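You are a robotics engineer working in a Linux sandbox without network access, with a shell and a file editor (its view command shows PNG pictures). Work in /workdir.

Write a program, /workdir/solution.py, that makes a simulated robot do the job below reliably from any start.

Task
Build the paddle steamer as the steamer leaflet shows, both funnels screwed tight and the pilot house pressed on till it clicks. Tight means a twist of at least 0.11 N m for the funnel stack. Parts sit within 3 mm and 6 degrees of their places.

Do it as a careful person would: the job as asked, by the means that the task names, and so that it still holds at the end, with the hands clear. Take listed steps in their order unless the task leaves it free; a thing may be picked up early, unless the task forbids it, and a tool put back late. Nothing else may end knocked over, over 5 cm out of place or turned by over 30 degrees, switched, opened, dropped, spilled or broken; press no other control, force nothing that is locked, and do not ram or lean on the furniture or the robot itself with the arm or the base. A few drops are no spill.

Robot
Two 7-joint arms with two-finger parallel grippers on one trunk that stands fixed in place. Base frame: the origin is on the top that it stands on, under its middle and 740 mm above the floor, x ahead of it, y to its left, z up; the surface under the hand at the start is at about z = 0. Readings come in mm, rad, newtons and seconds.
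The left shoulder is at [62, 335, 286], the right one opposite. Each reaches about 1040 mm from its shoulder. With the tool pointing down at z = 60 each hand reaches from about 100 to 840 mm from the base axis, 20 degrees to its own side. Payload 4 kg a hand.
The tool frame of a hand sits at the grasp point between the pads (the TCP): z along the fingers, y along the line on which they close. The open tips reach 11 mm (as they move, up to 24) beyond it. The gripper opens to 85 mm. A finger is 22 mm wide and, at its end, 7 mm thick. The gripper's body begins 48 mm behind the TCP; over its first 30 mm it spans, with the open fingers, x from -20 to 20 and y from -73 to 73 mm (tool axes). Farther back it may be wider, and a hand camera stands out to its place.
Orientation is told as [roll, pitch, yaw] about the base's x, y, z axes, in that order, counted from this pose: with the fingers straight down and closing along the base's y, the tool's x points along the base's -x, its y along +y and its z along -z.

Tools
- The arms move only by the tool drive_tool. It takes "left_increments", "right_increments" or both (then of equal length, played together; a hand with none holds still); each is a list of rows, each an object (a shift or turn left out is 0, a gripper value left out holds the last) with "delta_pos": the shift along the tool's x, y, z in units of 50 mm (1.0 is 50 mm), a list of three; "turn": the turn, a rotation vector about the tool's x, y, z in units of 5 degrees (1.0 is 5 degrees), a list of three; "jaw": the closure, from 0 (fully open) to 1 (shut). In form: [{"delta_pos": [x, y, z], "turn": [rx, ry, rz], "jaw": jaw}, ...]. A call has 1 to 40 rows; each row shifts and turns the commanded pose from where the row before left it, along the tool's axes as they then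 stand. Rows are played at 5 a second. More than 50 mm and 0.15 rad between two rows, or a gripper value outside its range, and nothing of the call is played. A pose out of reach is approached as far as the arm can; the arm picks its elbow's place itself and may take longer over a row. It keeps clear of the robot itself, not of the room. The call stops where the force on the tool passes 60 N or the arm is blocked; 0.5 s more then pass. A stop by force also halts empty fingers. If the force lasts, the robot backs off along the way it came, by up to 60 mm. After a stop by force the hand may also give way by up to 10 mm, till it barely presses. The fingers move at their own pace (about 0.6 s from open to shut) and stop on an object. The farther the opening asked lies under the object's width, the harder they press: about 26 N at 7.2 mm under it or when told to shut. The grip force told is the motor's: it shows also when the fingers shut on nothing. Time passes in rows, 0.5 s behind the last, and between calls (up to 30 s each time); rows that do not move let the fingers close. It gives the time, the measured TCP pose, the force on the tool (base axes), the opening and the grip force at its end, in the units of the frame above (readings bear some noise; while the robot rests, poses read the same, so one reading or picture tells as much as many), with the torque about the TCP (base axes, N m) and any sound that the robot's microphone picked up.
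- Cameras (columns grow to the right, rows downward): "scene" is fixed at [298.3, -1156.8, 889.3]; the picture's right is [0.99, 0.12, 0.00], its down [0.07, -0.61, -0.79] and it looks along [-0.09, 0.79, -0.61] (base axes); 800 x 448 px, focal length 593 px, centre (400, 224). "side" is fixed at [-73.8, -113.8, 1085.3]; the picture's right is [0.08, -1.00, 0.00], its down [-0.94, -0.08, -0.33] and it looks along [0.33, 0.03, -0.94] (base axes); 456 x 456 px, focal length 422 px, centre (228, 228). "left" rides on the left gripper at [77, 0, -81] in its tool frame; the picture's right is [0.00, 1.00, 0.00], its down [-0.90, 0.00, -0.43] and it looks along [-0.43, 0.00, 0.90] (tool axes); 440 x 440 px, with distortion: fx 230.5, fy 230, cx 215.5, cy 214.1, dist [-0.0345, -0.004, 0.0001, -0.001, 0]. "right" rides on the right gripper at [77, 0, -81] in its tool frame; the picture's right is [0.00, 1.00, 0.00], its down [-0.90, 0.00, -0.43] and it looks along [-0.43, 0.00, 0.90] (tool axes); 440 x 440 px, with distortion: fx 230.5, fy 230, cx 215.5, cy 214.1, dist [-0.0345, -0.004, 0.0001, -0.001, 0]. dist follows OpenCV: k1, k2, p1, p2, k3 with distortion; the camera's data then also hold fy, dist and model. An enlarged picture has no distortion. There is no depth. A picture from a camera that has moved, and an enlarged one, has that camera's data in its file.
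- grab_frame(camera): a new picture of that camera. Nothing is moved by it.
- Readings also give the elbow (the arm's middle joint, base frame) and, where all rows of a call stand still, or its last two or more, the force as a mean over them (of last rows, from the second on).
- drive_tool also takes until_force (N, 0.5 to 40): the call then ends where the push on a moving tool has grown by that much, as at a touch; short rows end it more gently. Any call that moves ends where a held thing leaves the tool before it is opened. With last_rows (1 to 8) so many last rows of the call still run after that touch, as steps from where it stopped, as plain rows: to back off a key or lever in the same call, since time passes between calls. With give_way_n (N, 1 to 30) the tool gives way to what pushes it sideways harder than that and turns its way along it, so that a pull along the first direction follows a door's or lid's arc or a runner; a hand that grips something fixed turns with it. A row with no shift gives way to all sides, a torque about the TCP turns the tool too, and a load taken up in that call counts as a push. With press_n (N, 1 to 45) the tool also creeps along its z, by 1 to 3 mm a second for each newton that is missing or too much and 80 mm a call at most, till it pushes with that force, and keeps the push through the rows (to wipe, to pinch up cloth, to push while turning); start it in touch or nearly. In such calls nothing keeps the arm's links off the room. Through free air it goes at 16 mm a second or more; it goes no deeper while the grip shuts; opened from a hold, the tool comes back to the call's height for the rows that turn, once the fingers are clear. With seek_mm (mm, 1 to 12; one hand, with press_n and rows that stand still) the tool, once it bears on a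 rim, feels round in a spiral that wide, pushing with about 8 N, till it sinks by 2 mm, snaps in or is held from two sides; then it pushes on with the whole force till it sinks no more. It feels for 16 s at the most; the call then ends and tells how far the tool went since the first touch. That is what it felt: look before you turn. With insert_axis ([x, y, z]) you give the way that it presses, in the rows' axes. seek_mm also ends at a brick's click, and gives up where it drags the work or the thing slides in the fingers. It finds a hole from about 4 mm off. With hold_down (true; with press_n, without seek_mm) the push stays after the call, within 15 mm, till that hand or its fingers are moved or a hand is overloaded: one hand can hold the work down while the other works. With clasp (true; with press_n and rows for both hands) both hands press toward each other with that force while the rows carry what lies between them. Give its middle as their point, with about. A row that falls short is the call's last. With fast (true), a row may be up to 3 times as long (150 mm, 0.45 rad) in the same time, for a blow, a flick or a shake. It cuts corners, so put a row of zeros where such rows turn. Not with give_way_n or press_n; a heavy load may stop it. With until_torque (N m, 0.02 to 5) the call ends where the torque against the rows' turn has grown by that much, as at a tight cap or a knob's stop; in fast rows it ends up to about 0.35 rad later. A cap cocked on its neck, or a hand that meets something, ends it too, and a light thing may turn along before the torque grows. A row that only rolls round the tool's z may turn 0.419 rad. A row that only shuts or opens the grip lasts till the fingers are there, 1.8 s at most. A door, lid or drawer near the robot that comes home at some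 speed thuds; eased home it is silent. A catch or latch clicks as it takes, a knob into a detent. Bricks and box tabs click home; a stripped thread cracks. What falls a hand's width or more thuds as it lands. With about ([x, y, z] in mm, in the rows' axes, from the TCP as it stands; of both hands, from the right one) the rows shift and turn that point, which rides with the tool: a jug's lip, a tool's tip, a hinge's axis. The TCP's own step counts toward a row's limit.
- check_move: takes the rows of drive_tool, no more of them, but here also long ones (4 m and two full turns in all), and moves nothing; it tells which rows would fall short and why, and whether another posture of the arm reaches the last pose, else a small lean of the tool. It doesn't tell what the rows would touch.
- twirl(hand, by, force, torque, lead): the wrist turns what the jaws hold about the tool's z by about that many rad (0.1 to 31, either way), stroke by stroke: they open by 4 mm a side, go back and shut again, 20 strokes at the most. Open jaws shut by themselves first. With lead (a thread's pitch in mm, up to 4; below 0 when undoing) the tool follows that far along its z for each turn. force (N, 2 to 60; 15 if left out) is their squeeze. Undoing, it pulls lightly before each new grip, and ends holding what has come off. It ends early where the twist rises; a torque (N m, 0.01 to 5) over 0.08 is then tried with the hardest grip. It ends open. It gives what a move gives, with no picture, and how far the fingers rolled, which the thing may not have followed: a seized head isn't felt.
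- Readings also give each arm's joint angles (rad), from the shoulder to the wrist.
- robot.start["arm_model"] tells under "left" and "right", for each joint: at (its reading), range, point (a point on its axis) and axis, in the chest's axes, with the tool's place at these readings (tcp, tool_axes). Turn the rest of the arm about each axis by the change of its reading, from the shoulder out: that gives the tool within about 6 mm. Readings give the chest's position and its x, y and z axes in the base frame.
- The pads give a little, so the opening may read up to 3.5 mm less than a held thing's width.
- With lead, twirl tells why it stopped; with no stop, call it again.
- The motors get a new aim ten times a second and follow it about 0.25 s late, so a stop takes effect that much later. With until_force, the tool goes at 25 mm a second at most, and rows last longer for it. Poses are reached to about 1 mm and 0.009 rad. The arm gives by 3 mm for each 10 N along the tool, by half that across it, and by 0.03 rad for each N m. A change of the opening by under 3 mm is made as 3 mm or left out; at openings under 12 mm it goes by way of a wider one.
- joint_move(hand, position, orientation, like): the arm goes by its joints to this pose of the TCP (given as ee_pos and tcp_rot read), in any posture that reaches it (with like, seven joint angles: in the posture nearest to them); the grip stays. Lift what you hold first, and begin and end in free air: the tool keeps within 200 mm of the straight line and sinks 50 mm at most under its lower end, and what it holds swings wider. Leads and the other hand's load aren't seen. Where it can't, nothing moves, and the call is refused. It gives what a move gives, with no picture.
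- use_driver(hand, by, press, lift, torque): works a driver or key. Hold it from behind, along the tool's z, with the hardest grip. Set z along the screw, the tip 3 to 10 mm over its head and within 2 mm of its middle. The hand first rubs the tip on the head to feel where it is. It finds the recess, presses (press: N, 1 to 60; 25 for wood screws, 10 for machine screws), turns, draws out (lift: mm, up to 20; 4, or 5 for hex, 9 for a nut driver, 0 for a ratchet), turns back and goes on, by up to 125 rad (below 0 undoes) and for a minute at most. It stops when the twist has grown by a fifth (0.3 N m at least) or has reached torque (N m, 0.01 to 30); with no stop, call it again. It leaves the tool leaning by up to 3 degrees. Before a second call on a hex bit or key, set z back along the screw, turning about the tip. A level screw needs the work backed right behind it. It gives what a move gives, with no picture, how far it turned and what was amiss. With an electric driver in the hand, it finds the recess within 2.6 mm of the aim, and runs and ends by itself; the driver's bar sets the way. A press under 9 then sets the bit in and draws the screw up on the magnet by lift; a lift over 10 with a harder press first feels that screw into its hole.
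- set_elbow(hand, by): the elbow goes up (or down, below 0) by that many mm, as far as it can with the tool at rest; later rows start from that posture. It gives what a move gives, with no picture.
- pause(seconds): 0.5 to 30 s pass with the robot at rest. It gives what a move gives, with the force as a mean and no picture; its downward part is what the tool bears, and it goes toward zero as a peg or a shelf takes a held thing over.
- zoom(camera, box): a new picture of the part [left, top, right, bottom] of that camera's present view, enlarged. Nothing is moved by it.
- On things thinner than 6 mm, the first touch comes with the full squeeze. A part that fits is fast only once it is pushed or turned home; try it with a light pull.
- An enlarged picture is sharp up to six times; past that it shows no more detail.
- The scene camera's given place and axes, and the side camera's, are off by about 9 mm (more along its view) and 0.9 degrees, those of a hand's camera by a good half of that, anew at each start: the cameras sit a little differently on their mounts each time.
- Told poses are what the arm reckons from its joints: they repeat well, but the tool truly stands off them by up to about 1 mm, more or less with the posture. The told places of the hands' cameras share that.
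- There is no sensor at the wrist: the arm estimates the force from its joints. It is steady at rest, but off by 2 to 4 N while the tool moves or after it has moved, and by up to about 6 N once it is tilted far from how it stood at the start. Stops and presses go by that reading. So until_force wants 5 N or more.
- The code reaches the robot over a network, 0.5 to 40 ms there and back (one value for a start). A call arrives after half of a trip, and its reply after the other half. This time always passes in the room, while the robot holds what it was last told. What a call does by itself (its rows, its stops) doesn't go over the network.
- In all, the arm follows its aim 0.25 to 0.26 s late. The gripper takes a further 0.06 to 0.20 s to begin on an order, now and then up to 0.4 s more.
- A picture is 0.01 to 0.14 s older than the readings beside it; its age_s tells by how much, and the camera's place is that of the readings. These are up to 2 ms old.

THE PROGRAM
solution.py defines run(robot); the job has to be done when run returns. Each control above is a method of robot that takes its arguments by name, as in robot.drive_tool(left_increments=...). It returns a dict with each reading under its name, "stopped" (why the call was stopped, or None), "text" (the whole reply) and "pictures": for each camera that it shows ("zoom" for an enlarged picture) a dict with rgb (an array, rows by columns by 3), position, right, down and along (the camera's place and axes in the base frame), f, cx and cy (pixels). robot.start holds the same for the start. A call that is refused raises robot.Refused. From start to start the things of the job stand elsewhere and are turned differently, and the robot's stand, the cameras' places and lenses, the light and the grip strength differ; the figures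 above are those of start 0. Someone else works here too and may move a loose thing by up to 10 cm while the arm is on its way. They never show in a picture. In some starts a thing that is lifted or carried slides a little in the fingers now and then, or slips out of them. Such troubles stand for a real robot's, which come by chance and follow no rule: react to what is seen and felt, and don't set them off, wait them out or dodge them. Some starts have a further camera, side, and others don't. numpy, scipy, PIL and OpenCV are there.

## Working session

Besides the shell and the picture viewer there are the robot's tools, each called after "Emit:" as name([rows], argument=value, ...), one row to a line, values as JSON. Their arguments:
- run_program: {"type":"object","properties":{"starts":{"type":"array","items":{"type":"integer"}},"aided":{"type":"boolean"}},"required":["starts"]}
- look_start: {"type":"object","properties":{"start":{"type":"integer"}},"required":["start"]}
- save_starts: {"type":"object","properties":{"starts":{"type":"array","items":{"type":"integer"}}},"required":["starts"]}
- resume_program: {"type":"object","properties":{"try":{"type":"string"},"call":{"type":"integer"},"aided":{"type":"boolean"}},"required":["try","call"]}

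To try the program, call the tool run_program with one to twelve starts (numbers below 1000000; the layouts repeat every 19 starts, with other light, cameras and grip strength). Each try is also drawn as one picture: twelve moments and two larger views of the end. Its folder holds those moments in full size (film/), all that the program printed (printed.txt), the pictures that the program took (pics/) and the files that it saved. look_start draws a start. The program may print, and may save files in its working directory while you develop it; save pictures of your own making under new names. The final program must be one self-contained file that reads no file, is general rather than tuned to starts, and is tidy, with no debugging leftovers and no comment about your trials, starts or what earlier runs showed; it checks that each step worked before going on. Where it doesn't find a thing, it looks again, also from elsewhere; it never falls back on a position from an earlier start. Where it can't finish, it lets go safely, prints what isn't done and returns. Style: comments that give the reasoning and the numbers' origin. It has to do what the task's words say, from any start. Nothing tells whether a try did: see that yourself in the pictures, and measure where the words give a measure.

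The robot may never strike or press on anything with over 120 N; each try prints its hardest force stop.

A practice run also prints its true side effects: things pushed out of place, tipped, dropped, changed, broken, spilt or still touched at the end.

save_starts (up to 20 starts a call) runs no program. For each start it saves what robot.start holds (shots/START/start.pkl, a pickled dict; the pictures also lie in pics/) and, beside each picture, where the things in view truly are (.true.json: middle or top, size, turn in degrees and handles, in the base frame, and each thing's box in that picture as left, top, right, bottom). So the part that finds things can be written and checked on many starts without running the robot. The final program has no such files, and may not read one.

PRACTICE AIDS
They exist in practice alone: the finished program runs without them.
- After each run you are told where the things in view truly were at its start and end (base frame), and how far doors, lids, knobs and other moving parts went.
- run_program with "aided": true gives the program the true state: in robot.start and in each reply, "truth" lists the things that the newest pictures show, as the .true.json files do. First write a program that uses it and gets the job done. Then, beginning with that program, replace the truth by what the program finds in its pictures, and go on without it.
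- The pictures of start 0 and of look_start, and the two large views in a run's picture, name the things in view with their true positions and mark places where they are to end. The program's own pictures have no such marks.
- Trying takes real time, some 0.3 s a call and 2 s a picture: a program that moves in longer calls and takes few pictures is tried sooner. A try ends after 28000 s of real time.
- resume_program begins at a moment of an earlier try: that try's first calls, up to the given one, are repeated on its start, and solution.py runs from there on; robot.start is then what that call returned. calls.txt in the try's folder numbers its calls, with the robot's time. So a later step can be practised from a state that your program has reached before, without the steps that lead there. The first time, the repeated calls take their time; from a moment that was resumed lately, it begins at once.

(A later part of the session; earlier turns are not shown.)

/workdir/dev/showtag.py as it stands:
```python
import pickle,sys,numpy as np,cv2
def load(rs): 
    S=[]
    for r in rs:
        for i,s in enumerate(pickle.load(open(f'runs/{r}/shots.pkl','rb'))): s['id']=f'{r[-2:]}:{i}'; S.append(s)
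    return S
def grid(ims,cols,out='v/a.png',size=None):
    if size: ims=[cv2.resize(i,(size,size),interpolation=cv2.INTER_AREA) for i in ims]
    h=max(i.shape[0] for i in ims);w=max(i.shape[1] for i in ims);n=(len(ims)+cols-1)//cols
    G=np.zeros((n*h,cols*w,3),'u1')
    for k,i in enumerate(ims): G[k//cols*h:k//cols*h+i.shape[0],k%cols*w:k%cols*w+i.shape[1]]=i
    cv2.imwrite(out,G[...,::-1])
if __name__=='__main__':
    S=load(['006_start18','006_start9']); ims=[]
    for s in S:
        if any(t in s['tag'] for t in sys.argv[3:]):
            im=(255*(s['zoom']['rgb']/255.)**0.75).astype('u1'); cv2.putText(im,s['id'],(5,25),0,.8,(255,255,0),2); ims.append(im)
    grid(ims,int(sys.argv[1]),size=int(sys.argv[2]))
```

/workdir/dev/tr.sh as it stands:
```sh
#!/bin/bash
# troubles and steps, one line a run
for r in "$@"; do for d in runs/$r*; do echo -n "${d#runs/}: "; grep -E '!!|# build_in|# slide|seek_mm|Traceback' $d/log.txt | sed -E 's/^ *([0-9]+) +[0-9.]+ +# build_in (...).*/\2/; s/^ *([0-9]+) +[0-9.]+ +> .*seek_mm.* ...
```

```bash
cd /workdir; W=900 dev/tr.sh 024
```

```text
024_start108: BAR DROP [107 reach: right arm can't get there s0] [115 reach: right arm can't get there s1] [123 reach: right arm can't get there s2] [131 reach: right arm can't get there s3] [139 reach: right arm can't get there s4] [147 reach: right arm can't get there s5] [155 reach: right arm can't get there s6] [163 reach: right arm can't get there s7] [171 reach: right arm can't get there s8] [179 reach: right arm can't get there s9] [187 reach: right arm can't get there s10] [195 reach: right arm can't get there s11] [203 reach: right arm can't get there s12] [211 reach: right arm can't get there s13] [219 reach: right arm can't get there s14] [227 reach: right arm can't get there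 s15] [235 reach: right arm can't get there s16] [243 reach: right arm can't get there s17] [251 reach: right arm can't get there s18] [259 reach: right arm can't get there s19] [267 reach: right arm can't get there s20

024_start109: BAR DROP BAR WHE DROP [219 SLIDE] SAL DROP [343 pick_up: jaws did not close well on the saloon block s0] [343 SLIDE] [349 reach: saloon block gone s1] [370 side_look: hull gone s2] DEC DROP BER ROO FUN [586 reach: funnel gone s3] FLIP DROP FUN FLA HOU [932 seek] 

024_start110: BAR DROP BAR WHE SAL [192 reach: saloon block gone s0] DROP [253 reach: otherwise s1] DEC BER DROP ROO FUN FLIP DROP FUN FLA HOU FLIP DROP [948 seek] 

024_start111: BAR BAR WHE DROP SAL FLIP DROP [244 reach: otherwise s0] DEC DROP BER ROO FLIP FLIP FLIP DROP FUN FLIP DROP FUN FLA HOU [891 seek] 

024_start112: BAR BAR WHE DROP [268 regain: paddle wheel is nowhere to be seen s0] [372 regain: paddle wheel is nowhere to be seen s1] [476 regain: paddle wheel is nowhere to be seen s2] [580 regain: paddle wheel is nowhere to be seen s3] [684 regain: paddle wheel is nowhere to be seen s4] [788 regain: paddle wheel is nowhere to be seen s5] [892 regain: paddle wheel is nowhere to be seen s6] [996 regain: paddle wheel is nowhere to be seen s7] [1100 regain: paddle wheel is nowhere to be seen s8] [1204 regain: paddle wheel is nowhere to be seen s9] [1308 regain: paddle wheel is nowhere to be seen s10] [1412 regain: paddle wheel is nowhere to be seen s11] [1516 regain: paddle wheel is nowhere to be seen s12] [1620 regain: paddle wheel is nowhere to be seen s13] [1724 regain: paddle wheel is nowhere to be seen s14] [1828 regain: paddle wheel is nowhere to be seen s15] [1932 regain: paddle wheel is nowhere

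024_start113: BAR [62 reach: otherwise s0] DROP [76 slip s1] BAR WHE DROP [324 reach: paddle wheel gone s2] [418 regain: paddle wheel is nowhere to be seen s3] [514 regain: paddle wheel is nowhere to be seen s4] [621 regain: paddle wheel is nowhere to be seen s5] [717 regain: paddle wheel is nowhere to be seen s6] [817 regain: paddle wheel is nowhere to be seen s7] [913 regain: paddle wheel is nowhere to be seen s8] [1013 regain: paddle wheel is nowhere to be seen s9] [1115 regain: paddle wheel is nowhere to be seen s10] [1215 regain: paddle wheel is nowhere to be seen s11] [1314 regain: paddle wheel is nowhere to be seen s12] [1410 regain: paddle wheel is nowhere to be seen s13] [1506 regain: paddle wheel is nowhere to be seen s14] [1602 regain: paddle wheel is nowhere to be seen s15] [1698 regain: paddle wheel is nowhere to be seen s16] [1801 regain: paddle wheel is nowhere to be seen s17] [1897 reg

024_start114: BAR DROP BAR WHE SAL DROP DEC BER ROO FUN FLIP DROP FUN FLA DROP HOU FLIP DROP [823 slip s0] 

024_start115: BAR BAR WHE SAL FLIP DROP DEC DROP BER [347 reach: otherwise s0] [355 reach: otherwise s1] [362 reach: otherwise s2] [375 reach: otherwise s3] [383 reach: otherwise s4] [390 reach: otherwise s5] [402 reach: otherwise s6] [405 reach: otherwise s7] [410 reach: otherwise s8] [423 reach: otherwise s9] [428 reach: otherwise s10] [433 reach: otherwise s11] [445 reach: otherwise s12] [453 reach: otherwise s13] [460 reach: otherwise s14] [472 reach: otherwise s15] [480 reach: otherwise s16] [485 reach: otherwise s17] [497 reach: otherwise s18] [503 reach: otherwise s19] [508 reach: otherwise s20] [520 reach: otherwise s21] [528 reach: otherwise s22] [535 reach: otherwise s23] [547 reach: otherwise s24] [555 reach: otherwise s25] [560 reach: otherwise s26] [572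 reach: otherwise s27] [580 reach: otherwise s28] [587 reach: otherwise s29] [587 build_in: berth block could not be built in s30] 
```

```bash
cd /workdir; cat dev/lg.sh; dev/lg.sh 024_start115 338 376 230 | grep -vE '~' | head -60; dev/lg.sh 024_start115 0 60 230 | grep BERTH | grep -v '~'
```

```text
#!/bin/bash
# lg.sh run from to [width]: log lines by call number, without inner fits and joint moves
grep -v '~' runs/$1/log.txt | awk -v a=$2 -v b=$3 '$1>=a && $1<=b' | grep -v '> joint.* | *$' | sed -E 's/ M\[[^]]*\]//; s/ +/ /g; s/\[ /[/g; s/ \]/]/g; s/ \| *$//; s/ cpu0//; s/zyz\[0. 0. 0.\]//; s/\{.until_force.: ([0-9]+).0\}/u\1/; s/STOP stopped in row ([0-9]+): the force on the tool changed by as much as was asked[^|]*/TOUCH\1/' | cut -c1-${4:-200}
 338 510.6 e1742 fit HULL v178-179 span6 moved[-0.16 -0.03 -0.41 -0.04 0.2 0.02] share 0.76 merit 1.15 2:0.78 3:0.14 4:0.86 5:0.82
 338 510.6 e1744 fit WHEEL v178-179 span3 moved[0.03 -1.18 -0.24 1.33 1.86 -0.07] share 0.29 merit 0.00 4:0.80 7:0.97
 338 510.6 e1745 fit WHEEL v178-179 span2 moved[0.39 -1.2 0.47 -2.11 9.61 -0.05] share 0.57 merit 1.05 4:0.81 7:0.97
 338 510.6 e1746 fit WHEEL v178-179 span3 moved[-0.29 -1.18 0.89 2.65 -1.71 0.44] share 0.51 merit 0.99 4:0.79 7:0.97
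 338 510.6 e1747 fit WHEEL v178-179 span2 moved[-0.49 -1.16 -1.16 0.42 1.04 0.18] share 0.45 merit 0.93 7:0.97
 338 510.6 e1748 fit WHEEL v178-179 span3 moved[0.3 -1.08 0.47 -0.78 2.73 0.05] share 0.75 merit 1.24 4:0.88 7:0.98
 338 510.6 e1749 fit WHEEL v178-179 span2 moved[0.23 -0.77 -0.37 -0.39 2.45 -0.04] share 0.75 merit 1.24 7:0.99
 338 510.6 # offset WHEEL@[393. 130. 29.] [-135.3 0. 30.] 
 338 510.6 = offset 0.80 -0.38 0.59 0.04
 339 512.4 > drive l 1 [337.8 85. 165.2] tilt24 gap85.0/0 F[-0.4 -0.5 -3.5] err[-0.1 -0.01 0.23]
 343 517.0 e1750 fit HULL v180-181 span6 moved[0.02 -0.23 0.34 -0.17 0.01 -0.03] share 0.77 merit 1.19 2:0.95 5:0.66 8:0.75
 343 517.0 e1752 fit BARREL v180-181 span3 moved[-0.23 -0.27 -0.01 -0.26 -1.6 0.] share 0.82 merit 1.20 8:0.78 9:0.59
 343 517.0 e1753 fit BARREL v180-181 span2 moved[-0.21 -0.33 0.23 -0.25 -1.67 0.] share 0.82 merit 1.19 8:0.77 9:0.59
 343 517.0 e1754 fit BARREL v180-181 span3 moved[0.36 -0.35 0. -0.86 -0.18 0.] share 0.82 merit 1.14 8:0.64 9:0.77
 343 517.0 e1755 fit BARREL v180-181 span2 moved[0.37 -0.48 0.29 -0.92 -0.16 0.] share 0.82 merit 1.14 8:0.64 9:0.75
 343 517.0 # offset BARREL@[176. 22. 34.] [106. 16. 33.5] 
 343 517.0 = offset 0.35 -0.01 1.63 0.00
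 343 517.0 # offset BARREL@[164. 52. 34.] [106. -16. 33.5] 
 343 517.0 = offset 0.50 0.00 0.88 0.00
 343 517.0 # build_in BERTH [-8. 0. 62.] 
 343 517.0 # offset BERTH@[174. -340. 20.] [-8. 0. 62.] 
 343 517.0 = offset 432.36 -56.18 14.88 59.20
 343 517.0 # offset BERTH@[174. -340. 20.] [-8. 0. 62.] 
 343 517.0 = offset 432.36 -56.18 14.88 59.20
 343 517.0 # plan BERTH@[174. -340. 20.] [-8. 0. 62.] 
 343 517.0 = plan plan BERTH left cost 13.3 w42.0 tip[-42. 0. 11.] tilt30 direct cpu1
 343 517.0 # pick_up plan BERTH left cost 13.3 w42.0 tip[-42. 0. 11.] tilt30 direct
 343 517.0 # reach plan BERTH left cost 13.3 w42.0 tip[-42. 0. 11.] tilt30 direct
 344 518.8 > drive l 1 [122. -34. 165.] tilt29 gap85.0/0 F[-1. 0.6 -2.5] err[-0.48 -0.24 0.45]
 347 537.5 e1756 fit BERTH v182-182 span6 moved[-1.03 -5.08 0.61 0.01 -0.03 -0.03] share 0.48 merit 0.95 6:0.99 9:0.00
 347 537.5 e1757 fit BERTH v182-182 span6 moved[-1.89 4.77 3.94 3.39 12.88 0.16] share 0.53 merit 0.99 6:0.96 9:0.00
 347 537.5 e1758 fit BERTH v182-182 span6 moved[-0.78 -3.68 0.48 0.02 -0.04 -0.15] share 0.40 merit 0.88 6:0.99
 347 537.5 e1759 fit BERTH v182-182 span6 moved[-2.44 1.66 2.3 1.84 12.96 0.05] share 0.39 merit 0.85 6:0.97
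 347 537.5 e1760 fit BERTH v182-182 span6 moved[-1.02 -5.18 0.57 0. -0.05 -0.06] share 0.48 merit 0.95 6:0.99 9:0.00
 347 537.5 e1761 fit BERTH v182-182 span6 moved[3.89 3.29 4.78 3.4 12.92 0.16] share 0.53 merit 0.99 6:0.96 9:0.00
 347 537.5 e1762 fit BERTH v182-182 span6 moved[-0.73 -3.67 0.39 0.01 -0.05 -0.19] share 0.40 merit 0.87 6:0.99
 347 537.5 e1763 fit BERTH v182-182 span6 moved[3.81 2.5 4.81 3.04 12.8 0.13] share 0.49 merit 0.95 6:0.96
 347 537.5 !! reach Trouble the berth block lies otherwise than was thought s0
 347 537.5 # offset BERTH@[175. -336. 24.] [-8. 0. 62.] 
 347 537.5 = offset 428.16 -52.23 2.75 59.40
 347 537.5 # offset BERTH@[175. -336. 24.] [-8. 0. 62.] 
 347 537.5 = offset 428.16 -52.23 2.75 59.40
 347 537.5 # plan BERTH@[175. -336. 24.] [-8. 0. 62.] 
 347 537.5 = plan plan BERTH left cost 10.7 w42.0 tip[-27.5 -0. 13.2] tilt30 direct cpu1
 347 537.5 # pick_up plan BERTH left cost 10.7 w42.0 tip[-27.5 -0. 13.2] tilt30 direct
 347 537.5 # reach plan BERTH left cost 10.7 w42.0 tip[-27.5 -0. 13.2] tilt30 direct
 352 549.7 e1764 fit BERTH v183-183 span6 moved[-0.09 -5.66 -3.19 -2.32 -2.38 -0.15] share 0.44 merit 0.90 6:0.97 9:0.00
 352 549.7 e1765 fit BERTH v183-183 span6 moved[-0.57 -5.72 -2.21 -2.65 0.66 0.29] share 0.41 merit 0.87 6:0.95 9:0.00
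 352 549.7 e1766 fit BERTH v183-183 span6 moved[-1.07 -4.53 -3.93 -2.44 -3.4 -0.11] share 0.45 merit 0.92 6:0.97 9:0.00
 352 549.7 e1767 fit BERTH v183-183 span6 moved[-0.28 -4.47 -2.18 -2.8 0.5 0.29] share 0.41 merit 0.87 6:0.95 9:0.00
 353 554.0 > drive l 17 u12 [179. -302.3 71.6] tilt30 gap58.4/0 F[0.9 0.9 -0.6] err[0.44 0.31 -0.18]
 355 554.0 e1768 fit BERTH v183-185 span4 moved[-0.44 0.84 1.89 -0.01 -0.02 0.31] share 0.57 merit 1.05 6:0.99 9:0.10
 355 554.0 e1769 fit BERTH v183-185 span4 moved[4.87 -0.08 -0.68 -1.01 -12.5 0.03] share 0.89 merit 1.36 6:0.98 9:0.22
 355 554.0 e1770 fit BERTH v183-185 span4 moved[-0.43 0.87 1.23 0.02 -0.02 0.25] share 0.50 merit 0.96 6:0.97 9:0.00
 355 554.0 e1771 fit BERTH v183-185 span4 moved[4.82 -0.09 -0.81 -1.08 -12.3 0.03] share 0.76 merit 1.22 6:0.97 9:0.00
 355 554.0 e1772 fit BERTH v183-185 span4 moved[-0.45 0.85 1.9 -0.01 -0.02 0.31] share 0.57 merit 1.05 6:0.99 9:0.10
 355 554.0 e1773 fit BERTH v183-185 span4 moved[-0.63 0.26 -1.44 -0.7 -12.93 -0.02] share 0.79 merit 1.26 6:0.98 9:0.22
 355 554.0 e1774 fit BERTH v183-185 span4 moved[-0.44 0.86 1.23 0.02 -0.02 0.25] share 0.50 merit 0.96 6:0.97 9:0.00
 355 554.0 e1775 fit BERTH v183-185 span4 moved[-0.58 0.11 -1.3 -0.29 -12.65 -0.07] share 0.66 merit 1.11 6:0.96 9:0.00
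 355 554.0 !! reach Trouble the berth block lies otherwise than was thought s1
 57 87.3 e75 find BERTH [173.8 -339.7 19.4] [177.1 -340. 6.8] zyz[175.3 14.4 86.9] merit=1.33
 57 87.3 e694 fit BERTH v5-11 span6 moved[-1.53 -0.34 0.64 0.04 0.08 0.72] share 0.52 merit 0.96 6:0.97
 57 87.3 e695 fit BERTH v5-11 span6 moved[0.2 0.11 0.48 -0.07 0.11 0.03] share 0.84 merit 1.32 6:0.99 10:0.69
 57 87.3 e696 fit BERTH v5-11 span6 moved[-1.48 -0.32 0.65 0.04 0.09 0.69] share 0.49 merit 0.94 6:0.97
 57 87.3 e697 fit BERTH v5-11 span6 moved[-0.01 -0.04 0.12 -0.2 0.26 0.08] share 0.79 merit 1.26 6:0.98 10:0.68
 57 87.3 e698 fit BERTH v5-11 span6 moved[-2.27 -0.57 0.62 0.01 -0.07 0.77] share 0.48 merit 0.94 6:0.97
 57 87.3 e699 fit BERTH v5-11 span6 moved[1.67 0.06 0.9 0.6 4.78 0.14] share 0.67 merit 1.12 6:0.97 10:0.01
 57 87.3 e700 fit BERTH v5-11 span6 moved[-1.92 -0.59 0.76 0.02 -0.01 0.68] share 0.44 merit 0.90 6:0.97
 57 87.3 e701 fit BERTH v5-11 span6 moved[1.83 0.02 0.95 0.6 5.23 0.1] share 0.63 merit 1.07 6:0.97 10:0.01
```

```bash
cd /workdir; dev/lg.sh 024_start115 356 450 200 | grep -E 'find|= plan|!!|regain' | head -50; S=330 python3 dev/ev.py 4 024_start115 e1756 e1757 e1764 e1769; cat dev/ev.py | head -40
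```

```text
 362 569.3 !! reach Trouble the berth block lies otherwise than was thought s2
 362 569.3 # regain BERTH@[174. -341. 20.]
 370 586.7 e1807 find BERTH [174.8 -339.5 19.] [178.3 -339.8 6.4] zyz[175.6 15.3 86.4] merit=1.38
 370 586.7 = plan plan BERTH left cost 17.0 w42.0 tip[-42. 0. 11.] tilt30 direct
 375 605.4 !! reach Trouble the berth block lies otherwise than was thought s3
 375 605.4 = plan plan BERTH left cost 15.3 w42.0 tip[-40.2 -0. 18.] tilt30 direct cpu1
 383 622.2 !! reach Trouble the berth block lies otherwise than was thought s4
 383 622.2 = plan plan BERTH left cost 18.1 w42.0 tip[-25.6 0. 14.6] tilt45 direct
 390 640.5 !! reach Trouble the berth block lies otherwise than was thought s5
 390 640.5 # regain BERTH@[175. -338. 22.]
 397 657.5 e1865 find BERTH [175. -339.4 18.9] [178.4 -339.6 6.3] zyz[175.5 15.4 86.5] merit=1.39
 397 657.5 = plan plan BERTH left cost 20.1 w42.0 tip[-42. 0. 11.] tilt30 direct
 402 676.2 !! reach Trouble the berth block lies otherwise than was thought s6
 402 676.2 = plan plan BERTH left cost 17.5 w42.0 tip[-39. 0. 15.8] tilt30 direct cpu1
 405 686.7 !! reach Trouble the berth block lies otherwise than was thought s7
 405 686.7 = plan plan BERTH left cost 20.6 w42.0 tip[-43.1 0. 12.1] tilt45 direct
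 410 699.2 !! reach Trouble the berth block lies otherwise than was thought s8
 410 699.2 # regain BERTH@[173. -340. 21.]
 417 715.5 e1914 find BERTH [174.8 -339.4 18.7] [178.2 -339.6 6.2] zyz[175.9 15.2 86.1] merit=1.37
 417 715.5 = plan plan BERTH left cost 22.5 w42.0 tip[-25.6 0. 14.6] tilt45 direct
 423 734.2 !! reach Trouble the berth block lies otherwise than was thought s9
 423 734.2 = plan plan BERTH left cost 20.0 w42.0 tip[-40.2 0. 18.] tilt30 direct cpu1
 428 747.1 !! reach Trouble the berth block lies otherwise than was thought s10
 428 747.1 = plan plan BERTH left cost 23.8 w42.0 tip[-25.6 0. 14.6] tilt45 direct
 433 759.8 !! reach Trouble the berth block lies otherwise than was thought s11
 433 759.8 # regain BERTH@[176. -336. 24.]
 440 776.8 e1963 find BERTH [174.8 -339.6 18.9] [178.2 -339.8 6.4] zyz[176. 15.4 85.9] merit=1.36
 440 776.8 = plan plan BERTH left cost 25.3 w42.0 tip[-42. 0. 11.] tilt30 direct
 445 795.4 !! reach Trouble the berth block lies otherwise than was thought s12
 445 795.4 = plan plan BERTH left cost 22.1 w42.0 tip[-21.5 -0. 18.5] tilt45 direct cpu1
# usage: ev.py cols run e12 e13:-1 v44 [run2 ...]
exec(open('/workdir/dev/lib.py').read())
ims=[]
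for a in sys.argv[2:]:
    if 'start' in a: R=Run(a)
    elif a[0]=='e': k,*w=a[1:].split(':');ims+=R.draw(int(k),[int(x) for x in w] or None)
    else: ims.append((255*(R.view(int(a[1:])).rgb/255.)**.75).astype('u1'))
grid(ims,int(sys.argv[1]),size=int(os.environ.get('S',0)) or None)
```

View /workdir/v/a.png

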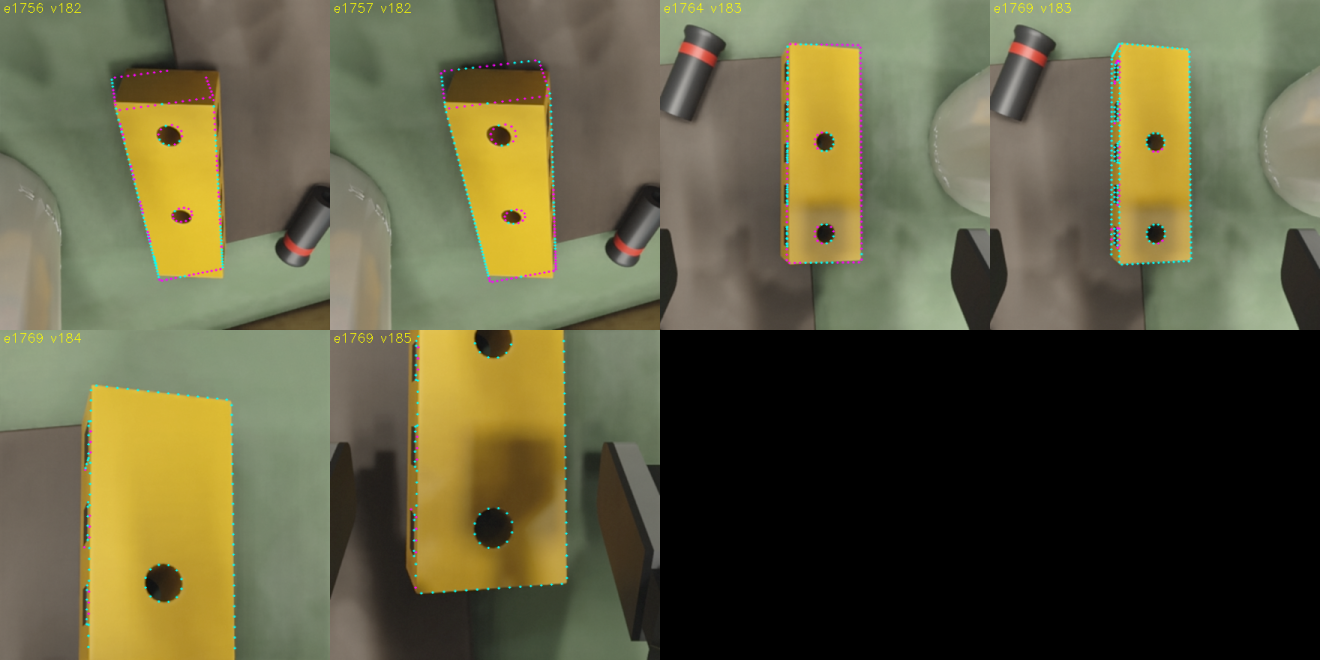

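```bash
cd /workdir; for f in runs/01[2-9]*/log.txt runs/02[0-4]*/log.txt; do awk -v f=${f:5:13} '/stress DROP/{s=$1} /slipped out/{ if (s=="" || $1-s>3) print f, $1, $4, $7,$8, "|", last } /^ *[0-9]+ +[0-9.]+ +> /{ match($0,/> [a-z_]+ [lr]/); a=substr($0,RSTART,RLENGTH); match($0,/\[[-0-9. ]+\] tilt[0-9]+/); last=a" "substr($0,RSTART,RLENGTH)}' $f; done 2>/dev/null | sed -E 's/ +/ /g' | cut -c1-120
```

```text
013_start0/lo 361 set_down saloon block | > drive l [200.3 59.4 88.8] tilt19
014_start2/lo 132 pick_up paddle wheel | > drive l [426.9 547.7 130.7] tilt0
014_start5/lo 579 set_down pilot house | > joint r [ 270.6 -192.3 252.9] tilt8
014_start5/lo 674 search pilot house | > joint r [ 465.6 -200.5 349.1] tilt12
018_start0/lo 143 pick_up paddle wheel | > drive l [419.4 279.4 148.9] tilt0
018_start0/lo 303 pick_up berth block | > drive r [ 194. -494.9 129.9] tilt15
018_start0/lo 394 set_down berth block | > drive r [ 173. -558.9 135.9] tilt38
018_start5/lo 589 pick_up pilot house | > drive r [400.3 -66.2 215.1] tilt26
019_start1/lo 139 set_down paddle wheel | > joint l [418.4 554. 165.6] tilt30
019_start1/lo 226 pick_up promenade deck | > drive l [337.1 375.6 49.2] tilt0
019_start1/lo 326 pick_up roof slipped | > drive r [ 323.4 -288.6 104.7] tilt0
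020_start14/l 328 pick_up roof slipped | > drive r [ 315.7 -427.1 133. ] tilt5
020_start8/lo 311 pick_up roof slipped | > drive r [ 348.6 -256.8 161.2] tilt5
021_start58/l 309 pick_up roof slipped | > drive r [ 323.8 -290.6 129.1] tilt0
021_start61/l 154 fit_on paddle wheel | > joint l [354.5 144.3 202.8] tilt3
021_start61/l 209 fit_on saloon block | > joint l [338.8 271.6 190.3] tilt30
021_start61/l 567 pick_up flagstaff slipped | > drive r [ 340.4 -354.1 43.9] tilt0
021_start73/l 149 pick_up paddle wheel | > drive l [457.9 550. 155.1] tilt0
021_start75/l 338 pick_up berth block | > drive l [ 211.7 -278.5 125.2] tilt15
021_start75/l 359 fit_on berth block | > joint r [ 211.4 -285.3 166.1] tilt30
022_start78/l 327 side_look roof slipped | > joint l [263. 122.9 156.9] tilt1
022_start82/l 261 fit_on berth block | > joint l [ 185.7 -186.6 177.1] tilt9
022_start82/l 283 pick_up berth block | > drive r [ 157.4 -194.1 170.1] tilt26
022_start86/l 259 side_look paddle wheel | > joint l [166.7 18.9 161.1] tilt43
022_start87/l 310 side_look roof slipped | > joint l [ 166.9 -156.7 158.7] tilt1
022_start88/l 326 side_look roof slipped | > joint r [376.8 35.8 159.4] tilt1
023_start101/ 925 pick_up flagstaff slipped | > drive r [ 299.2 -293.6 123.8] tilt39
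023_start101/ 1047 set_down pilot house | > drive r [ 358.1 -164.6 69. ] tilt44
023_start102/ 212 set_down roof slipped | > joint l [253.5 -41.1 173.7] tilt1
023_start103/ 144 fit_on paddle wheel | > joint l [434. 144.3 168.7] tilt15
023_start106/ 202 pick_up paddle wheel | > drive l [310.3 439.8 159.8] tilt30
023_start106/ 754 pick_up flagstaff slipped | > drive l [ 200.8 -270.5 149.6] tilt40
023_start106/ 796 set_down flagstaff slipped | > joint l [286.9 -73. 341.2] tilt31
024_start114/ 823 set_down pilot house | > joint r [ 394.1 -172.2 222.6] tilt4
```

```bash
cd /workdir; dev/lg.sh 024_start112 150 270 200 | grep -E 'find|= plan|!!|regain' | head -24; dev/lg.sh 024_start113 200 330 200 | grep -E 'find|= plan|!!|regain' | head -24; ls runs/024_start112/film
```

```text
 160 286.6 !! stress DROP WHEEL [351. -120. 161.]
 162 288.6 # regain WHEEL@[351. -120. 162.]
 169 300.8 e981 find WHEEL None
 191 334.4 e1018 find WHEEL None
 195 366.6 e1065 find WHEEL None
 201 388.4 e1093 find WHEEL None
 208 404.2 e1124 find WHEEL None
 212 413.6 e1164 find WHEEL None
 218 429.3 e1174 find WHEEL None
 226 446.9 e1175 find WHEEL None
 232 460.3 e1193 find WHEEL None
 236 470.4 e1203 find WHEEL None
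 242 487.5 e1216 find WHEEL None
 246 497.7 e1217 find WHEEL None
 252 512.3 e1218 find WHEEL None
 257 524.3 e1219 find WHEEL None
 263 544.0 e1220 find WHEEL None
 268 547.9 e1221 find WHEEL None
 268 547.9 !! regain Trouble the paddle wheel is nowhere to be seen s0
 268 547.9 # regain WHEEL@[351. -120. 162.]
 218 380.2 = plan plan WHEEL left cost 8.5 w47.6 tip[-0. -1.8 -12.] tilt30 direct
 233 404.4 !! stress DROP WHEEL [120. 200. 171.]
 235 406.6 # regain WHEEL@[120. 200. 171.]
 240 414.9 e1248 find WHEEL None
 259 433.0 e1289 find WHEEL None
 265 465.2 e1290 find WHEEL None
 269 470.1 e1303 find WHEEL None
 274 480.4 e1304 find WHEEL None
 278 486.5 e1321 find WHEEL None
 282 494.7 e1331 find WHEEL None
 289 510.6 e1349 find WHEEL [285.9 -221.1 52.2] [285.9 -221.1 52.2] zyz[-164.2 3.7 -82.8] merit=0.81
 293 518.9 e1380 find WHEEL None
 299 541.3 e1398 find WHEEL None
 304 552.6 e1408 find WHEEL None
 310 568.7 e1409 find WHEEL None
 314 577.4 e1410 find WHEEL None
 322 596.4 e1436 find WHEEL [301.6 -261.8 50.3] [301.6 -261.8 50.3] zyz[-97.5 0.3 -62.5] merit=1.13
 322 596.4 = plan plan WHEEL right cost 5.7 w47.6 tip[-0. -1.6 -14.8] tilt15 direct
 324 600.4 !! reach Trouble the paddle wheel is not where it was s2
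 324 600.4 # regain WHEEL@[302. -262. 50.]
 328 605.7 e1452 find WHEEL None
00_0s.png
01_148s.png
02_317s.png
03_836s.png
04_1295s.png
05_1996s.png
06_2750s.png
07_3943s.png
08_4618s.png
09_5702s.png
10_6657s.png
11_7932s.png
```

```bash
cd /workdir; dev/lg.sh 024_start112 162 169 200 | head; grep -E '^ *169 ' runs/024_start112/log.txt | sed -E 's/ +/ /g' | cut -c1-150 | head -40; cat dev/refind.py; cat dev/lib.py
```

```text
 162 288.6 > drive l 1 [350.3 -117.9 169.3] tilt15 gap0.0/25 F[1.3 -1. -0.5] err[-0.53 -0.21 0.42]
 162 288.6 # regain WHEEL@[351. -120. 162.]
 165 295.9 > drive r 1 [303.2 -328.8 757.8] tilt60 gap85.0/0 F[-2. 3.4 -1.2] err[0.34 -0.16 -0.46]
 169 300.8 e981 find WHEEL None
 169 300.8 ~e927 fit WHEEL v80-81 span4 moved[ 0.61 0.35 -0.42 0.02 -0. 1.53] share 0.22 merit 0.00 4:0.18 7:0.73
 169 300.8 ~e928 fit WHEEL v80-81 span4 moved[ 3.94 5.53 31.96 -10.37 7.76 -5.75] share 0.23 merit 0.00 4:0.27 7:0.61
 169 300.8 ~e929 fit WHEEL v80-81 span4 moved[-1.99 -1.51 0.23 -0.02 -0. 1.43] share 0.23 merit 0.00 4:0.27 7:0.74
 169 300.8 ~e930 fit WHEEL v80-81 span4 moved[ 1.7 12.39 25.56 21.93 6.43 -9.76] share 0.22 merit 0.00 4:0.41 7:0.60
 169 300.8 ~e931 fit WHEEL v80-81 span4 moved[ 2.03 -0.37 -0.06 0.01 -0. 0.48] share 0.23 merit 0.00 4:0.17 7:0.70
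 169 300.8 ~e932 fit WHEEL v80-81 span4 moved[ 3.07 9.15 24.49 7.06 6.88 -5.77] share 0.26 merit 0.00 4:0.40 7:0.62
 169 300.8 ~e933 fit WHEEL v80-81 span4 moved[-0.13 -0.31 -0.03 -0.01 0.01 -1.89] share 0.30 merit 0.00 4:0.01 7:0.75
 169 300.8 ~e934 fit WHEEL v80-81 span4 moved[ 0.32 4.25 17.88 7.23 1.3 -1.64] share 0.24 merit 0.00 4:0.11 7:0.66
 169 300.8 ~e935 fit WHEEL v80-81 span4 moved[-0.16 -0.36 -0.12 -0.01 0. -2.16] share 0.30 merit 0.00 4:0.01 7:0.76
 169 300.8 ~e936 fit WHEEL v80-81 span4 moved[ 4.27 5.34 17.22 -2.32 -7.24 3.31] share 0.27 merit 0.00 4:0.00 7:0.61
 169 300.8 ~e937 fit WHEEL v80-81 span4 moved[-0.16 -0.38 -0.11 -0.01 0. -2.81] share 0.30 merit 0.00 4:0.01 7:0.75
 169 300.8 ~e938 fit WHEEL v80-81 span4 moved[-1.14 6.32 16.15 16.52 12.63 -5.57] share 0.28 merit 0.00 4:0.08 7:0.68
 169 300.8 ~e939 fit WHEEL v80-81 span4 moved[ 0.82 0.41 -0.22 -0.01 -0.02 2.6 ] share 0.30 merit 0.00 4:0.00 7:0.83
 169 300.8 ~e940 fit WHEEL v80-81 span4 moved[ 2.67 5.58 22.54 19.01 11.1 -1.86] share 0.25 merit 0.00 4:0.19 7:0.68
 169 300.8 ~e941 fit WHEEL v80-81 span4 moved[ 0.31 0.17 0.23 -0. -0.01 0.83] share 0.24 merit 0.00 4:0.00 7:0.83
 169 300.8 ~e942 fit WHEEL v80-81 span4 moved[ 4.36 5.97 19.66 13.89 -2.79 3.89] share 0.24 merit 0.00 4:0.13 7:0.70
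 169 300.8 ~e943 fit WHEEL v80-81 span4 moved[ 0.21 0.15 0.25 -0.01 -0.01 0.73] share 0.24 merit 0.00 4:0.00 7:0.81
 169 300.8 ~e944 fit WHEEL v80-81 span4 moved[ 6.51 8.17 21.57 11.97 -17.27 8.06] share 0.22 merit 0.00 4:0.08 7:0.70
 169 300.8 ~e945 fit WHEEL v80-81 span4 moved[-0.01 0.36 -0.05 0.01 0. 1.06] share 0.31 merit 0.00 4:0.00 7:0.75
 169 300.8 ~e946 fit WHEEL v80-81 span4 moved[ 3.7 6.1 20.83 0.84 -3.27 -5.65] share 0.24 merit 0.00 4:0.06 7:0.61
 169 300.8 ~e947 fit WHEEL v80-81 span4 moved[-0.02 0.36 -0.05 0.01 0.01 1.02] share 0.31 merit 0.00 4:0.00 7:0.75
 169 300.8 ~e948 fit WHEEL v80-81 span4 moved[ 4.76 0.15 17.34 -9.15 -9.98 0. ] share 0.26 merit 0.00 4:0.18 7:0.67
 169 300.8 ~e949 fit WHEEL v80-81 span4 moved[-0.02 0.34 -0.05 0.01 0.01 0.94] share 0.31 merit 0.00 4:0.00 7:0.75
 169 300.8 ~e950 fit WHEEL v80-81 span4 moved[ 1.15 6.25 18.31 12.19 8.25 -2.41] share 0.27 merit 0.00 4:0.04 7:0.63
 169 300.8 ~e951 fit WHEEL v80-81 span4 moved[-0.87 0.96 0.03 0.01 0.01 -2.91] share 0.27 merit 0.00 4:0.01 7:0.82
 169 300.8 ~e952 fit WHEEL v80-81 span4 moved[ 4.55 4.84 20.75 5.26 8.26 3.4 ] share 0.26 merit 0.00 4:0.13 7:0.72
 169 300.8 ~e953 fit WHEEL v80-81 span4 moved[-0.92 1. 0.08 0.01 0.01 -2.46] share 0.27 merit 0.00 4:0.01 7:0.82
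 169 300.8 ~e954 fit WHEEL v80-81 span4 moved[ 5.4 6.61 20.9 3.38 -6.56 6.13] share 0.27 merit 0.00 4:0.08 7:0.71
 169 300.8 ~e955 fit WHEEL v80-81 span4 moved[-0.1 0.21 0.24 0. 0.01 0.31] share 0.24 merit 0.00 4:0.02 7:0.82
 169 300.8 ~e956 fit WHEEL v80-81 span4 moved[ 8.35 5.32 23.67 -0.62 -21.73 3.1 ] share 0.22 merit 0.00 4:0.09 7:0.70
 169 300.8 ~e957 fit WHEEL v80-81 span4 moved[-0.29 -0.03 0.01 -0.01 -0. -0.73] share 0.25 merit 0.00 7:0.83
 169 300.8 ~e958 fit WHEEL v80-81 span4 moved[ 2.27 7.23 12.87 14.27 11.02 -1.21] share 0.28 merit 0.00 4:0.23 7:0.72
 169 300.8 ~e959 fit WHEEL v80-81 span4 moved[-0.17 -0.33 0.09 -0.01 0. -0.08] share 0.26 merit 0.00 7:0.83
 169 300.8 ~e960 fit WHEEL v80-81 span4 moved[ 5.36 5.66 14.8 -0.97 3.74 -0.44] share 0.27 merit 0.00 4:0.22 7:0.70
 169 300.8 ~e961 fit WHEEL v80-81 span4 moved[-0.32 -0.14 0.05 -0.01 0. -0.44] share 0.27 merit 0.00 7:0.84
 169 300.8 ~e962 fit WHEEL v80-81 span4 moved[ 6.34 5.57 25.84 -8.05 -4.51 6.99] share 0.22 merit 0.00 4:0.41 7:0.64
 169 300.8 ~e963 fit WHEEL v80-81 span4 moved[-0. -0.41 -0.01 -0. 0. -1.94] share 0.24 merit 0.00 7:0.84
 169 300.8 ~e964 fit WHEEL v80-81 span4 moved[ 4.84 7.38 17.42 10.85 1.31 -5.22] share 0.26 merit 0.00 4:0.12 7:0.68
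 169 300.8 ~e965 fit WHEEL v80-81 span4 moved[-1.03 -0.79 0.14 -0.01 0.01 -5.18] share 0.28 merit 0.00 7:0.84
 169 300.8 ~e966 fit WHEEL v80-81 span4 moved[ 8.63 4.1 18.94 -7.59 -20.98 2.13] share 0.26 merit 0.00 4:0.14 7:0.67
# refind.py run event...: repeat logged finds with the present code
import sys; sys.path.insert(0,'/workdir/dev')
from lib import *
def find_args(R,k):
    e=R.E[k]
    for h,(c,b) in e['cal'].items(): R.arms[h].camera_error,R.arms[h].balance=c,b
    return KS[e['find']],[R.view(i) for i in e['views']],[Thing(KS[n],P) for n,P in e['known']],Solids(*[np.array(x,float) for x in e['room']])
def tell(kind,s): return 'None' if not s.merit else f"{Thing(kind,s.pose).middle.round()} tilt{degrees_between(s.pose[:3,2],Z):.0f} merit {s.merit:.2f}"
if __name__=='__main__':
  for a in sys.argv[1:]:
    if 'start' in a: R=Run(a); continue
    args=find_args(R,int(a)); t=time.time(); old=R.E[int(a)]['out']
    print(a,args[0].name,'was',None if old is None else Thing(args[0],old).middle.round(),'now',tell(args[0],find(*args,np.random.default_rng(int(os.environ.get('SEED',0))))),f'{time.time()-t:.0f}s',flush=True)
import sys,pickle,glob,time,json,os;sys.path.insert(0,'/workdir/dev')
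for _f in sorted(glob.glob('/workdir/src/*.py')): exec(compile(open(_f).read(),_f,'exec'))
from showtag import grid
np.set_printoptions(precision=2,suppress=True,linewidth=200)
RUNS=sorted(glob.glob('/workdir/runs/00[89]_*'))
KINDS={'steamer hull':HULL,'saloon block':SALOON,'promenade deck':DECK,'berth block':BERTH,'steamer roof':ROOF,'paddle wheel':WHEEL,'toy barrel':BARREL,'toy flagstaff':FLAGSTAFF,'funnel stack':FUNNEL,'pilot house':HOUSE,'fittings board':TRAY,'deck board':TRAY}
def loadviews(r):
    n=int(r.split('start')[1]);st=pickle.load(open(f'/workdir/shots/{n%19}/start.pkl','rb'));arms={h:Arm(st,h) for h in ('left','right')};out=[];last=None
    for a in arms.values(): a.joints=PARKED.copy();a.tool=a.forward(a.joints)[2]
    for s in pickle.load(open(r+'/shots.pkl','rb')):
        a=arms[s['hand']]
        if np.abs(a.joints-s['q']).max()>.01: a.tool=pose(*s['pose']);a.joints=np.array(s['q'])
        a.gap=s['gap'];v=View(a,s['zoom'],arms['left'].column+arms['right'].column);v.tag=s['tag'];out.append(v)
    for a in arms.values(): a.balance=colour_balance([v for v in out if v.arm is a and v.tag=='tile'])
    return arms,out,pickle.load(open(r+'/truth.pkl','rb'))
def overlay(v,items,k=1,gamma=.8,crop=None):
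    im=(255*(v.rgb/255.)**gamma).astype('u1');im=cv2.resize(im,None,fx=k,fy=k,interpolation=2)
    for sh,T in items:
        m=v.edges(sh,T,1,Solids())
        if m is None: continue
        for u in v.project(m[0])[0]: cv2.circle(im,tuple(int(x) for x in ((u+.5)*k-.5)*16),10,(0,255,255),-1,cv2.LINE_AA,4)
    return im
KS=dict(HULL=HULL, TRAY=TRAY, WHEEL=WHEEL, BARREL=BARREL, FUNNEL=FUNNEL, HOUSE=HOUSE, FLAGSTAFF=FLAGSTAFF, SALOON=SALOON, DECK=DECK, BERTH=BERTH, ROOF=ROOF)
def dd(A,B): return (difference(A,B)*[1,1,1,57.3,57.3,57.3]).round(2)
class Run:
    def __init__(s,name):
        s.dir=sorted(glob.glob(f'/workdir/runs/*{name}'))[-1];d=pickle.load(open(s.dir+'/events.pkl','rb'));s.V,s.E=d['views'],d['events']
        s.files=sorted(glob.glob(s.dir+'/pics/*_zoom.png'),key=lambda f:int(os.path.basename(f).split('_')[0]));s.n=int(s.dir.split('start')[1])
        st=pickle.load(open(f'/workdir/shots/{s.n%19}/start.pkl','rb'));s.arms={h:Arm(st,h) for h in ('left','right')};s.cache={}
        for e in s.E:
            for h,(c,b) in e['cal'].items(): s.arms[h].camera_error,s.arms[h].balance=c,b
    def view(s,i):
        if i not in s.cache:
            d=s.V[i];a=s.arms[d['arm']];a.tool=d['tool'];s.cache[i]=View(a,dict(d['picture'],rgb=cv2.imread(s.files[i])[...,::-1].copy()),Solids(*d['screen']))
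        return s.cache[i]
    def args(s,k):
        e=s.E[k]
        return KS[e['kind']].shape,e['T'],[s.view(i) for i in e['views']],e['span'],Solids(*e['others']),e['prior'],e['ground'] and Solids(*e['ground'])
    def draw(s,k,which=None,T=None,z=1):
        e=s.E[k];out=[]
        for i in (e['views'] if which is None else np.array(e['views'])[which]):
            v=s.view(i);im=(255*(v.rgb/255.)**.75).astype('u1');im=cv2.resize(im,None,fx=z,fy=z,interpolation=2)
            if 'find' in e: items=[(KS[n].shape,P,Solids()) for n,P in e['known']]+([(KS[e['find']].shape,e['out'],Solids())] if e['out'] is not None else [])
            else: items=[(KS[e['kind']].shape,e['out'][0] if T is None else T,Solids(*e['others']))]
            for sh,P,o in items:
                m=v.edges(sh,P,1,o)
                if m is None: continue
                for u,off,w,sc in zip(v.project(m[0])[0],m[2],m[3],m[4]): cv2.circle(im,tuple(int(x) for x in ((u+.5)*z-.5)*16),16,(0,255,255) if abs(off)<max(sc,.4) and w>.2 else (255,0,255),-1,cv2.LINE_AA,4)
            cv2.putText(im,f'e{k} v{i}',(4,16),0,.55,(255,255,0),1);out.append(im)
        return out
def builder(R,k):
    "a Builder in the state of snapshot k"
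    d=pickle.load(open(R.dir+'/events.pkl','rb'))['states'][k]
    class Fake: start=pickle.load(open(f'/workdir/shots/{R.n%19}/start.pkl','rb'));Refused=KeyError
    b=Builder(Fake);b.room=Solids(*[np.array(x,float) for x in d['room']])
    for n,T,seat,lost in d['things']: t=Thing(KS[n],T);t.seat,t.lost=seat,lost;b.things.append(t)
    b.hull=b.things[0]
    for a,s in zip(b.arms,d['arms']):
        vars(a).update(s);a.held=None if s['held'] is None else b.things[s['held']]
    return b
```

```bash
cd /workdir; S=400 python3 dev/ev.py 4 024_start112 e939 024_start113 e1436; sed -n '/^def paint_match/,$p' src/d_vision.py
```

```text
def paint_match(shape, poses, views, masks, count=110):
    """For each pose the area (mm2, summed over the views) whose paint matches, less the area that doesn't
    (the table or a board in its place counts fully against)."""
    score, cumulated = np.zeros(len(poses)), np.cumsum(shape.areas)
    picked = np.searchsorted(cumulated, (np.arange(count) * 0.618034 % 1) * cumulated[-1])
    for view, mask in zip(views, masks):
        pixels, depths = view.project(apply(poses, shape.middle[None]))
        rows = np.flatnonzero(view.shows(pixels[:, 0], -shape.radius * view.focal / np.maximum(depths[:, 0], 50)[:, None]))
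        pixels, depths = view.project(apply(poses[rows], shape.points[picked]))
        eyes = np.einsum("nij,ni->nj", poses[rows, :3, :3], view.camera[:3, 3] - poses[rows, :3, 3])
        facing = np.maximum((unit(eyes[:, None] - shape.points[picked]) * shape.normals[picked]).sum(-1), 0)
        cells = view.cells(pixels)
        area = facing * view.shows(pixels) * mask[cells] * cumulated[-1] / count
        match = view.paints[(*cells, shape.colours[picked])]
        against = 0.4 + 0.6 * np.maximum(view.paints[(*cells, TABLE)], view.paints[(*cells, BOARD)])
        score[rows] += (area * (match - (1 - match) * against)).sum(1)
    return score


def paint_seen(shape, T, views, others):
    """By paint, the area of a shape that is in plain sight in the views, and how much of that matches."""
    points, normals = apply(T, shape.points + 0.3 * shape.normals), shape.normals @ T[:3, :3].T
    seen, matched = np.zeros((2, PANE + 1))
    for view in views:
        eye, (pixels, depths) = view.camera[:3, 3], view.project(points)
        area = shape.areas * np.maximum((unit(eye - points) * normals).sum(1), 0) * view.shows(pixels) * (depths > 20)
        facing = points[area > 0]
        area[area > 0] *= ~(others + view.screen + shape.core.at(T)).near(eye, facing).hide(eye, facing)
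        seen += np.bincount(shape.colours, area, PANE + 1)
        matched += np.bincount(shape.colours, area * view.paints[(*view.cells(pixels), shape.colours)], PANE + 1)
    return seen, matched


def guesses(kind, views, masks, rng, count=4000):
    """Random resting poses, each with one spot of the kind's main colour on a pixel of that colour."""
    shape, found = kind.shape, []
    lit = [np.argwhere(mask & (view.paints[..., kind.colour] > 0.6))[:, ::-1] * 2.0 for view, mask in zip(views, masks)]
    total = sum(map(len, lit))
    rests = np.array([swing(up, Z) for ups in kind.rests for up in ups])
    floors = (rests @ shape.corners.T)[:, 2].min(1)
    for view, pixels in zip(views, lit):
        n = count * len(pixels) // max(total, 1)
        rest = rng.integers(len(rests), size=n) * (rng.random(n) < 0.8)
        axes = rot(Z, rng.uniform(0, 2 * np.pi, n)) @ rests[rest]
        # It lies on the table, a board or a board's rails, or now and then on something higher.
        height = np.where(rng.random(n) < 0.9, rng.choice(LEVELS, n, p=[0.24, 0.48, 0.24, 0.04]), rng.uniform(0, 100, n)) - floors[rest]
        weights = shape.areas * (shape.colours == kind.colour)
        spots = rng.choice(len(weights), (n, 3), p=weights / weights.sum())
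        spots = spots[np.arange(n), (shape.normals[spots] * axes[:, None, 2]).sum(-1).argmax(1)]  # facing up
        spots = np.einsum("nij,nj->ni", axes, shape.points[spots])
        if n:
            found.append(pose(view.on_level(rng.choice(pixels, n), height + spots[:, 2]) - spots, axes))
    return np.concatenate(found) if found else np.zeros((0, 4, 4))


def climb(shape, poses, judge, rng, rounds=9):
    """Improves the best poses by random small changes; gives a few that differ from each other."""
    scores, middle = judge(poses), pose(shape.middle)
    for k in range(rounds + 1):
        order, kept = np.argsort(-scores)[:400], []
        marks = apply(poses[order], shape.middle + np.array([X, -X, Z]) * shape.radius / 2)
        while len(order) and len(kept) < max(5, 40 * 0.75 ** k):
            kept.append(order[0])
            apart = norm(marks - marks[0]).max(1) > 0.3 * shape.radius
            order, marks = order[apart], marks[apart]
        poses, scores = poses[kept], scores[kept]
        if k == rounds:
            return poses[scores > 0.3 * max(scores[0], 0)]
        size = 0.22 * shape.radius * 0.8 ** k * rng.uniform(0.2, 1, (len(poses), 36, 1))
        steps = rng.normal(size=(len(poses), 36, 6)) * size * np.r_[1, 1, 0.5, np.array([0.7, 0.7, 1.5]) / shape.radius]
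        parents = np.repeat(poses, 36, 0)
        children = nudged(parents @ middle, steps.reshape(-1, 6)) @ inverse(middle)
        poses, scores = np.concatenate([poses, children]), np.concatenate([scores, judge(children)])
```

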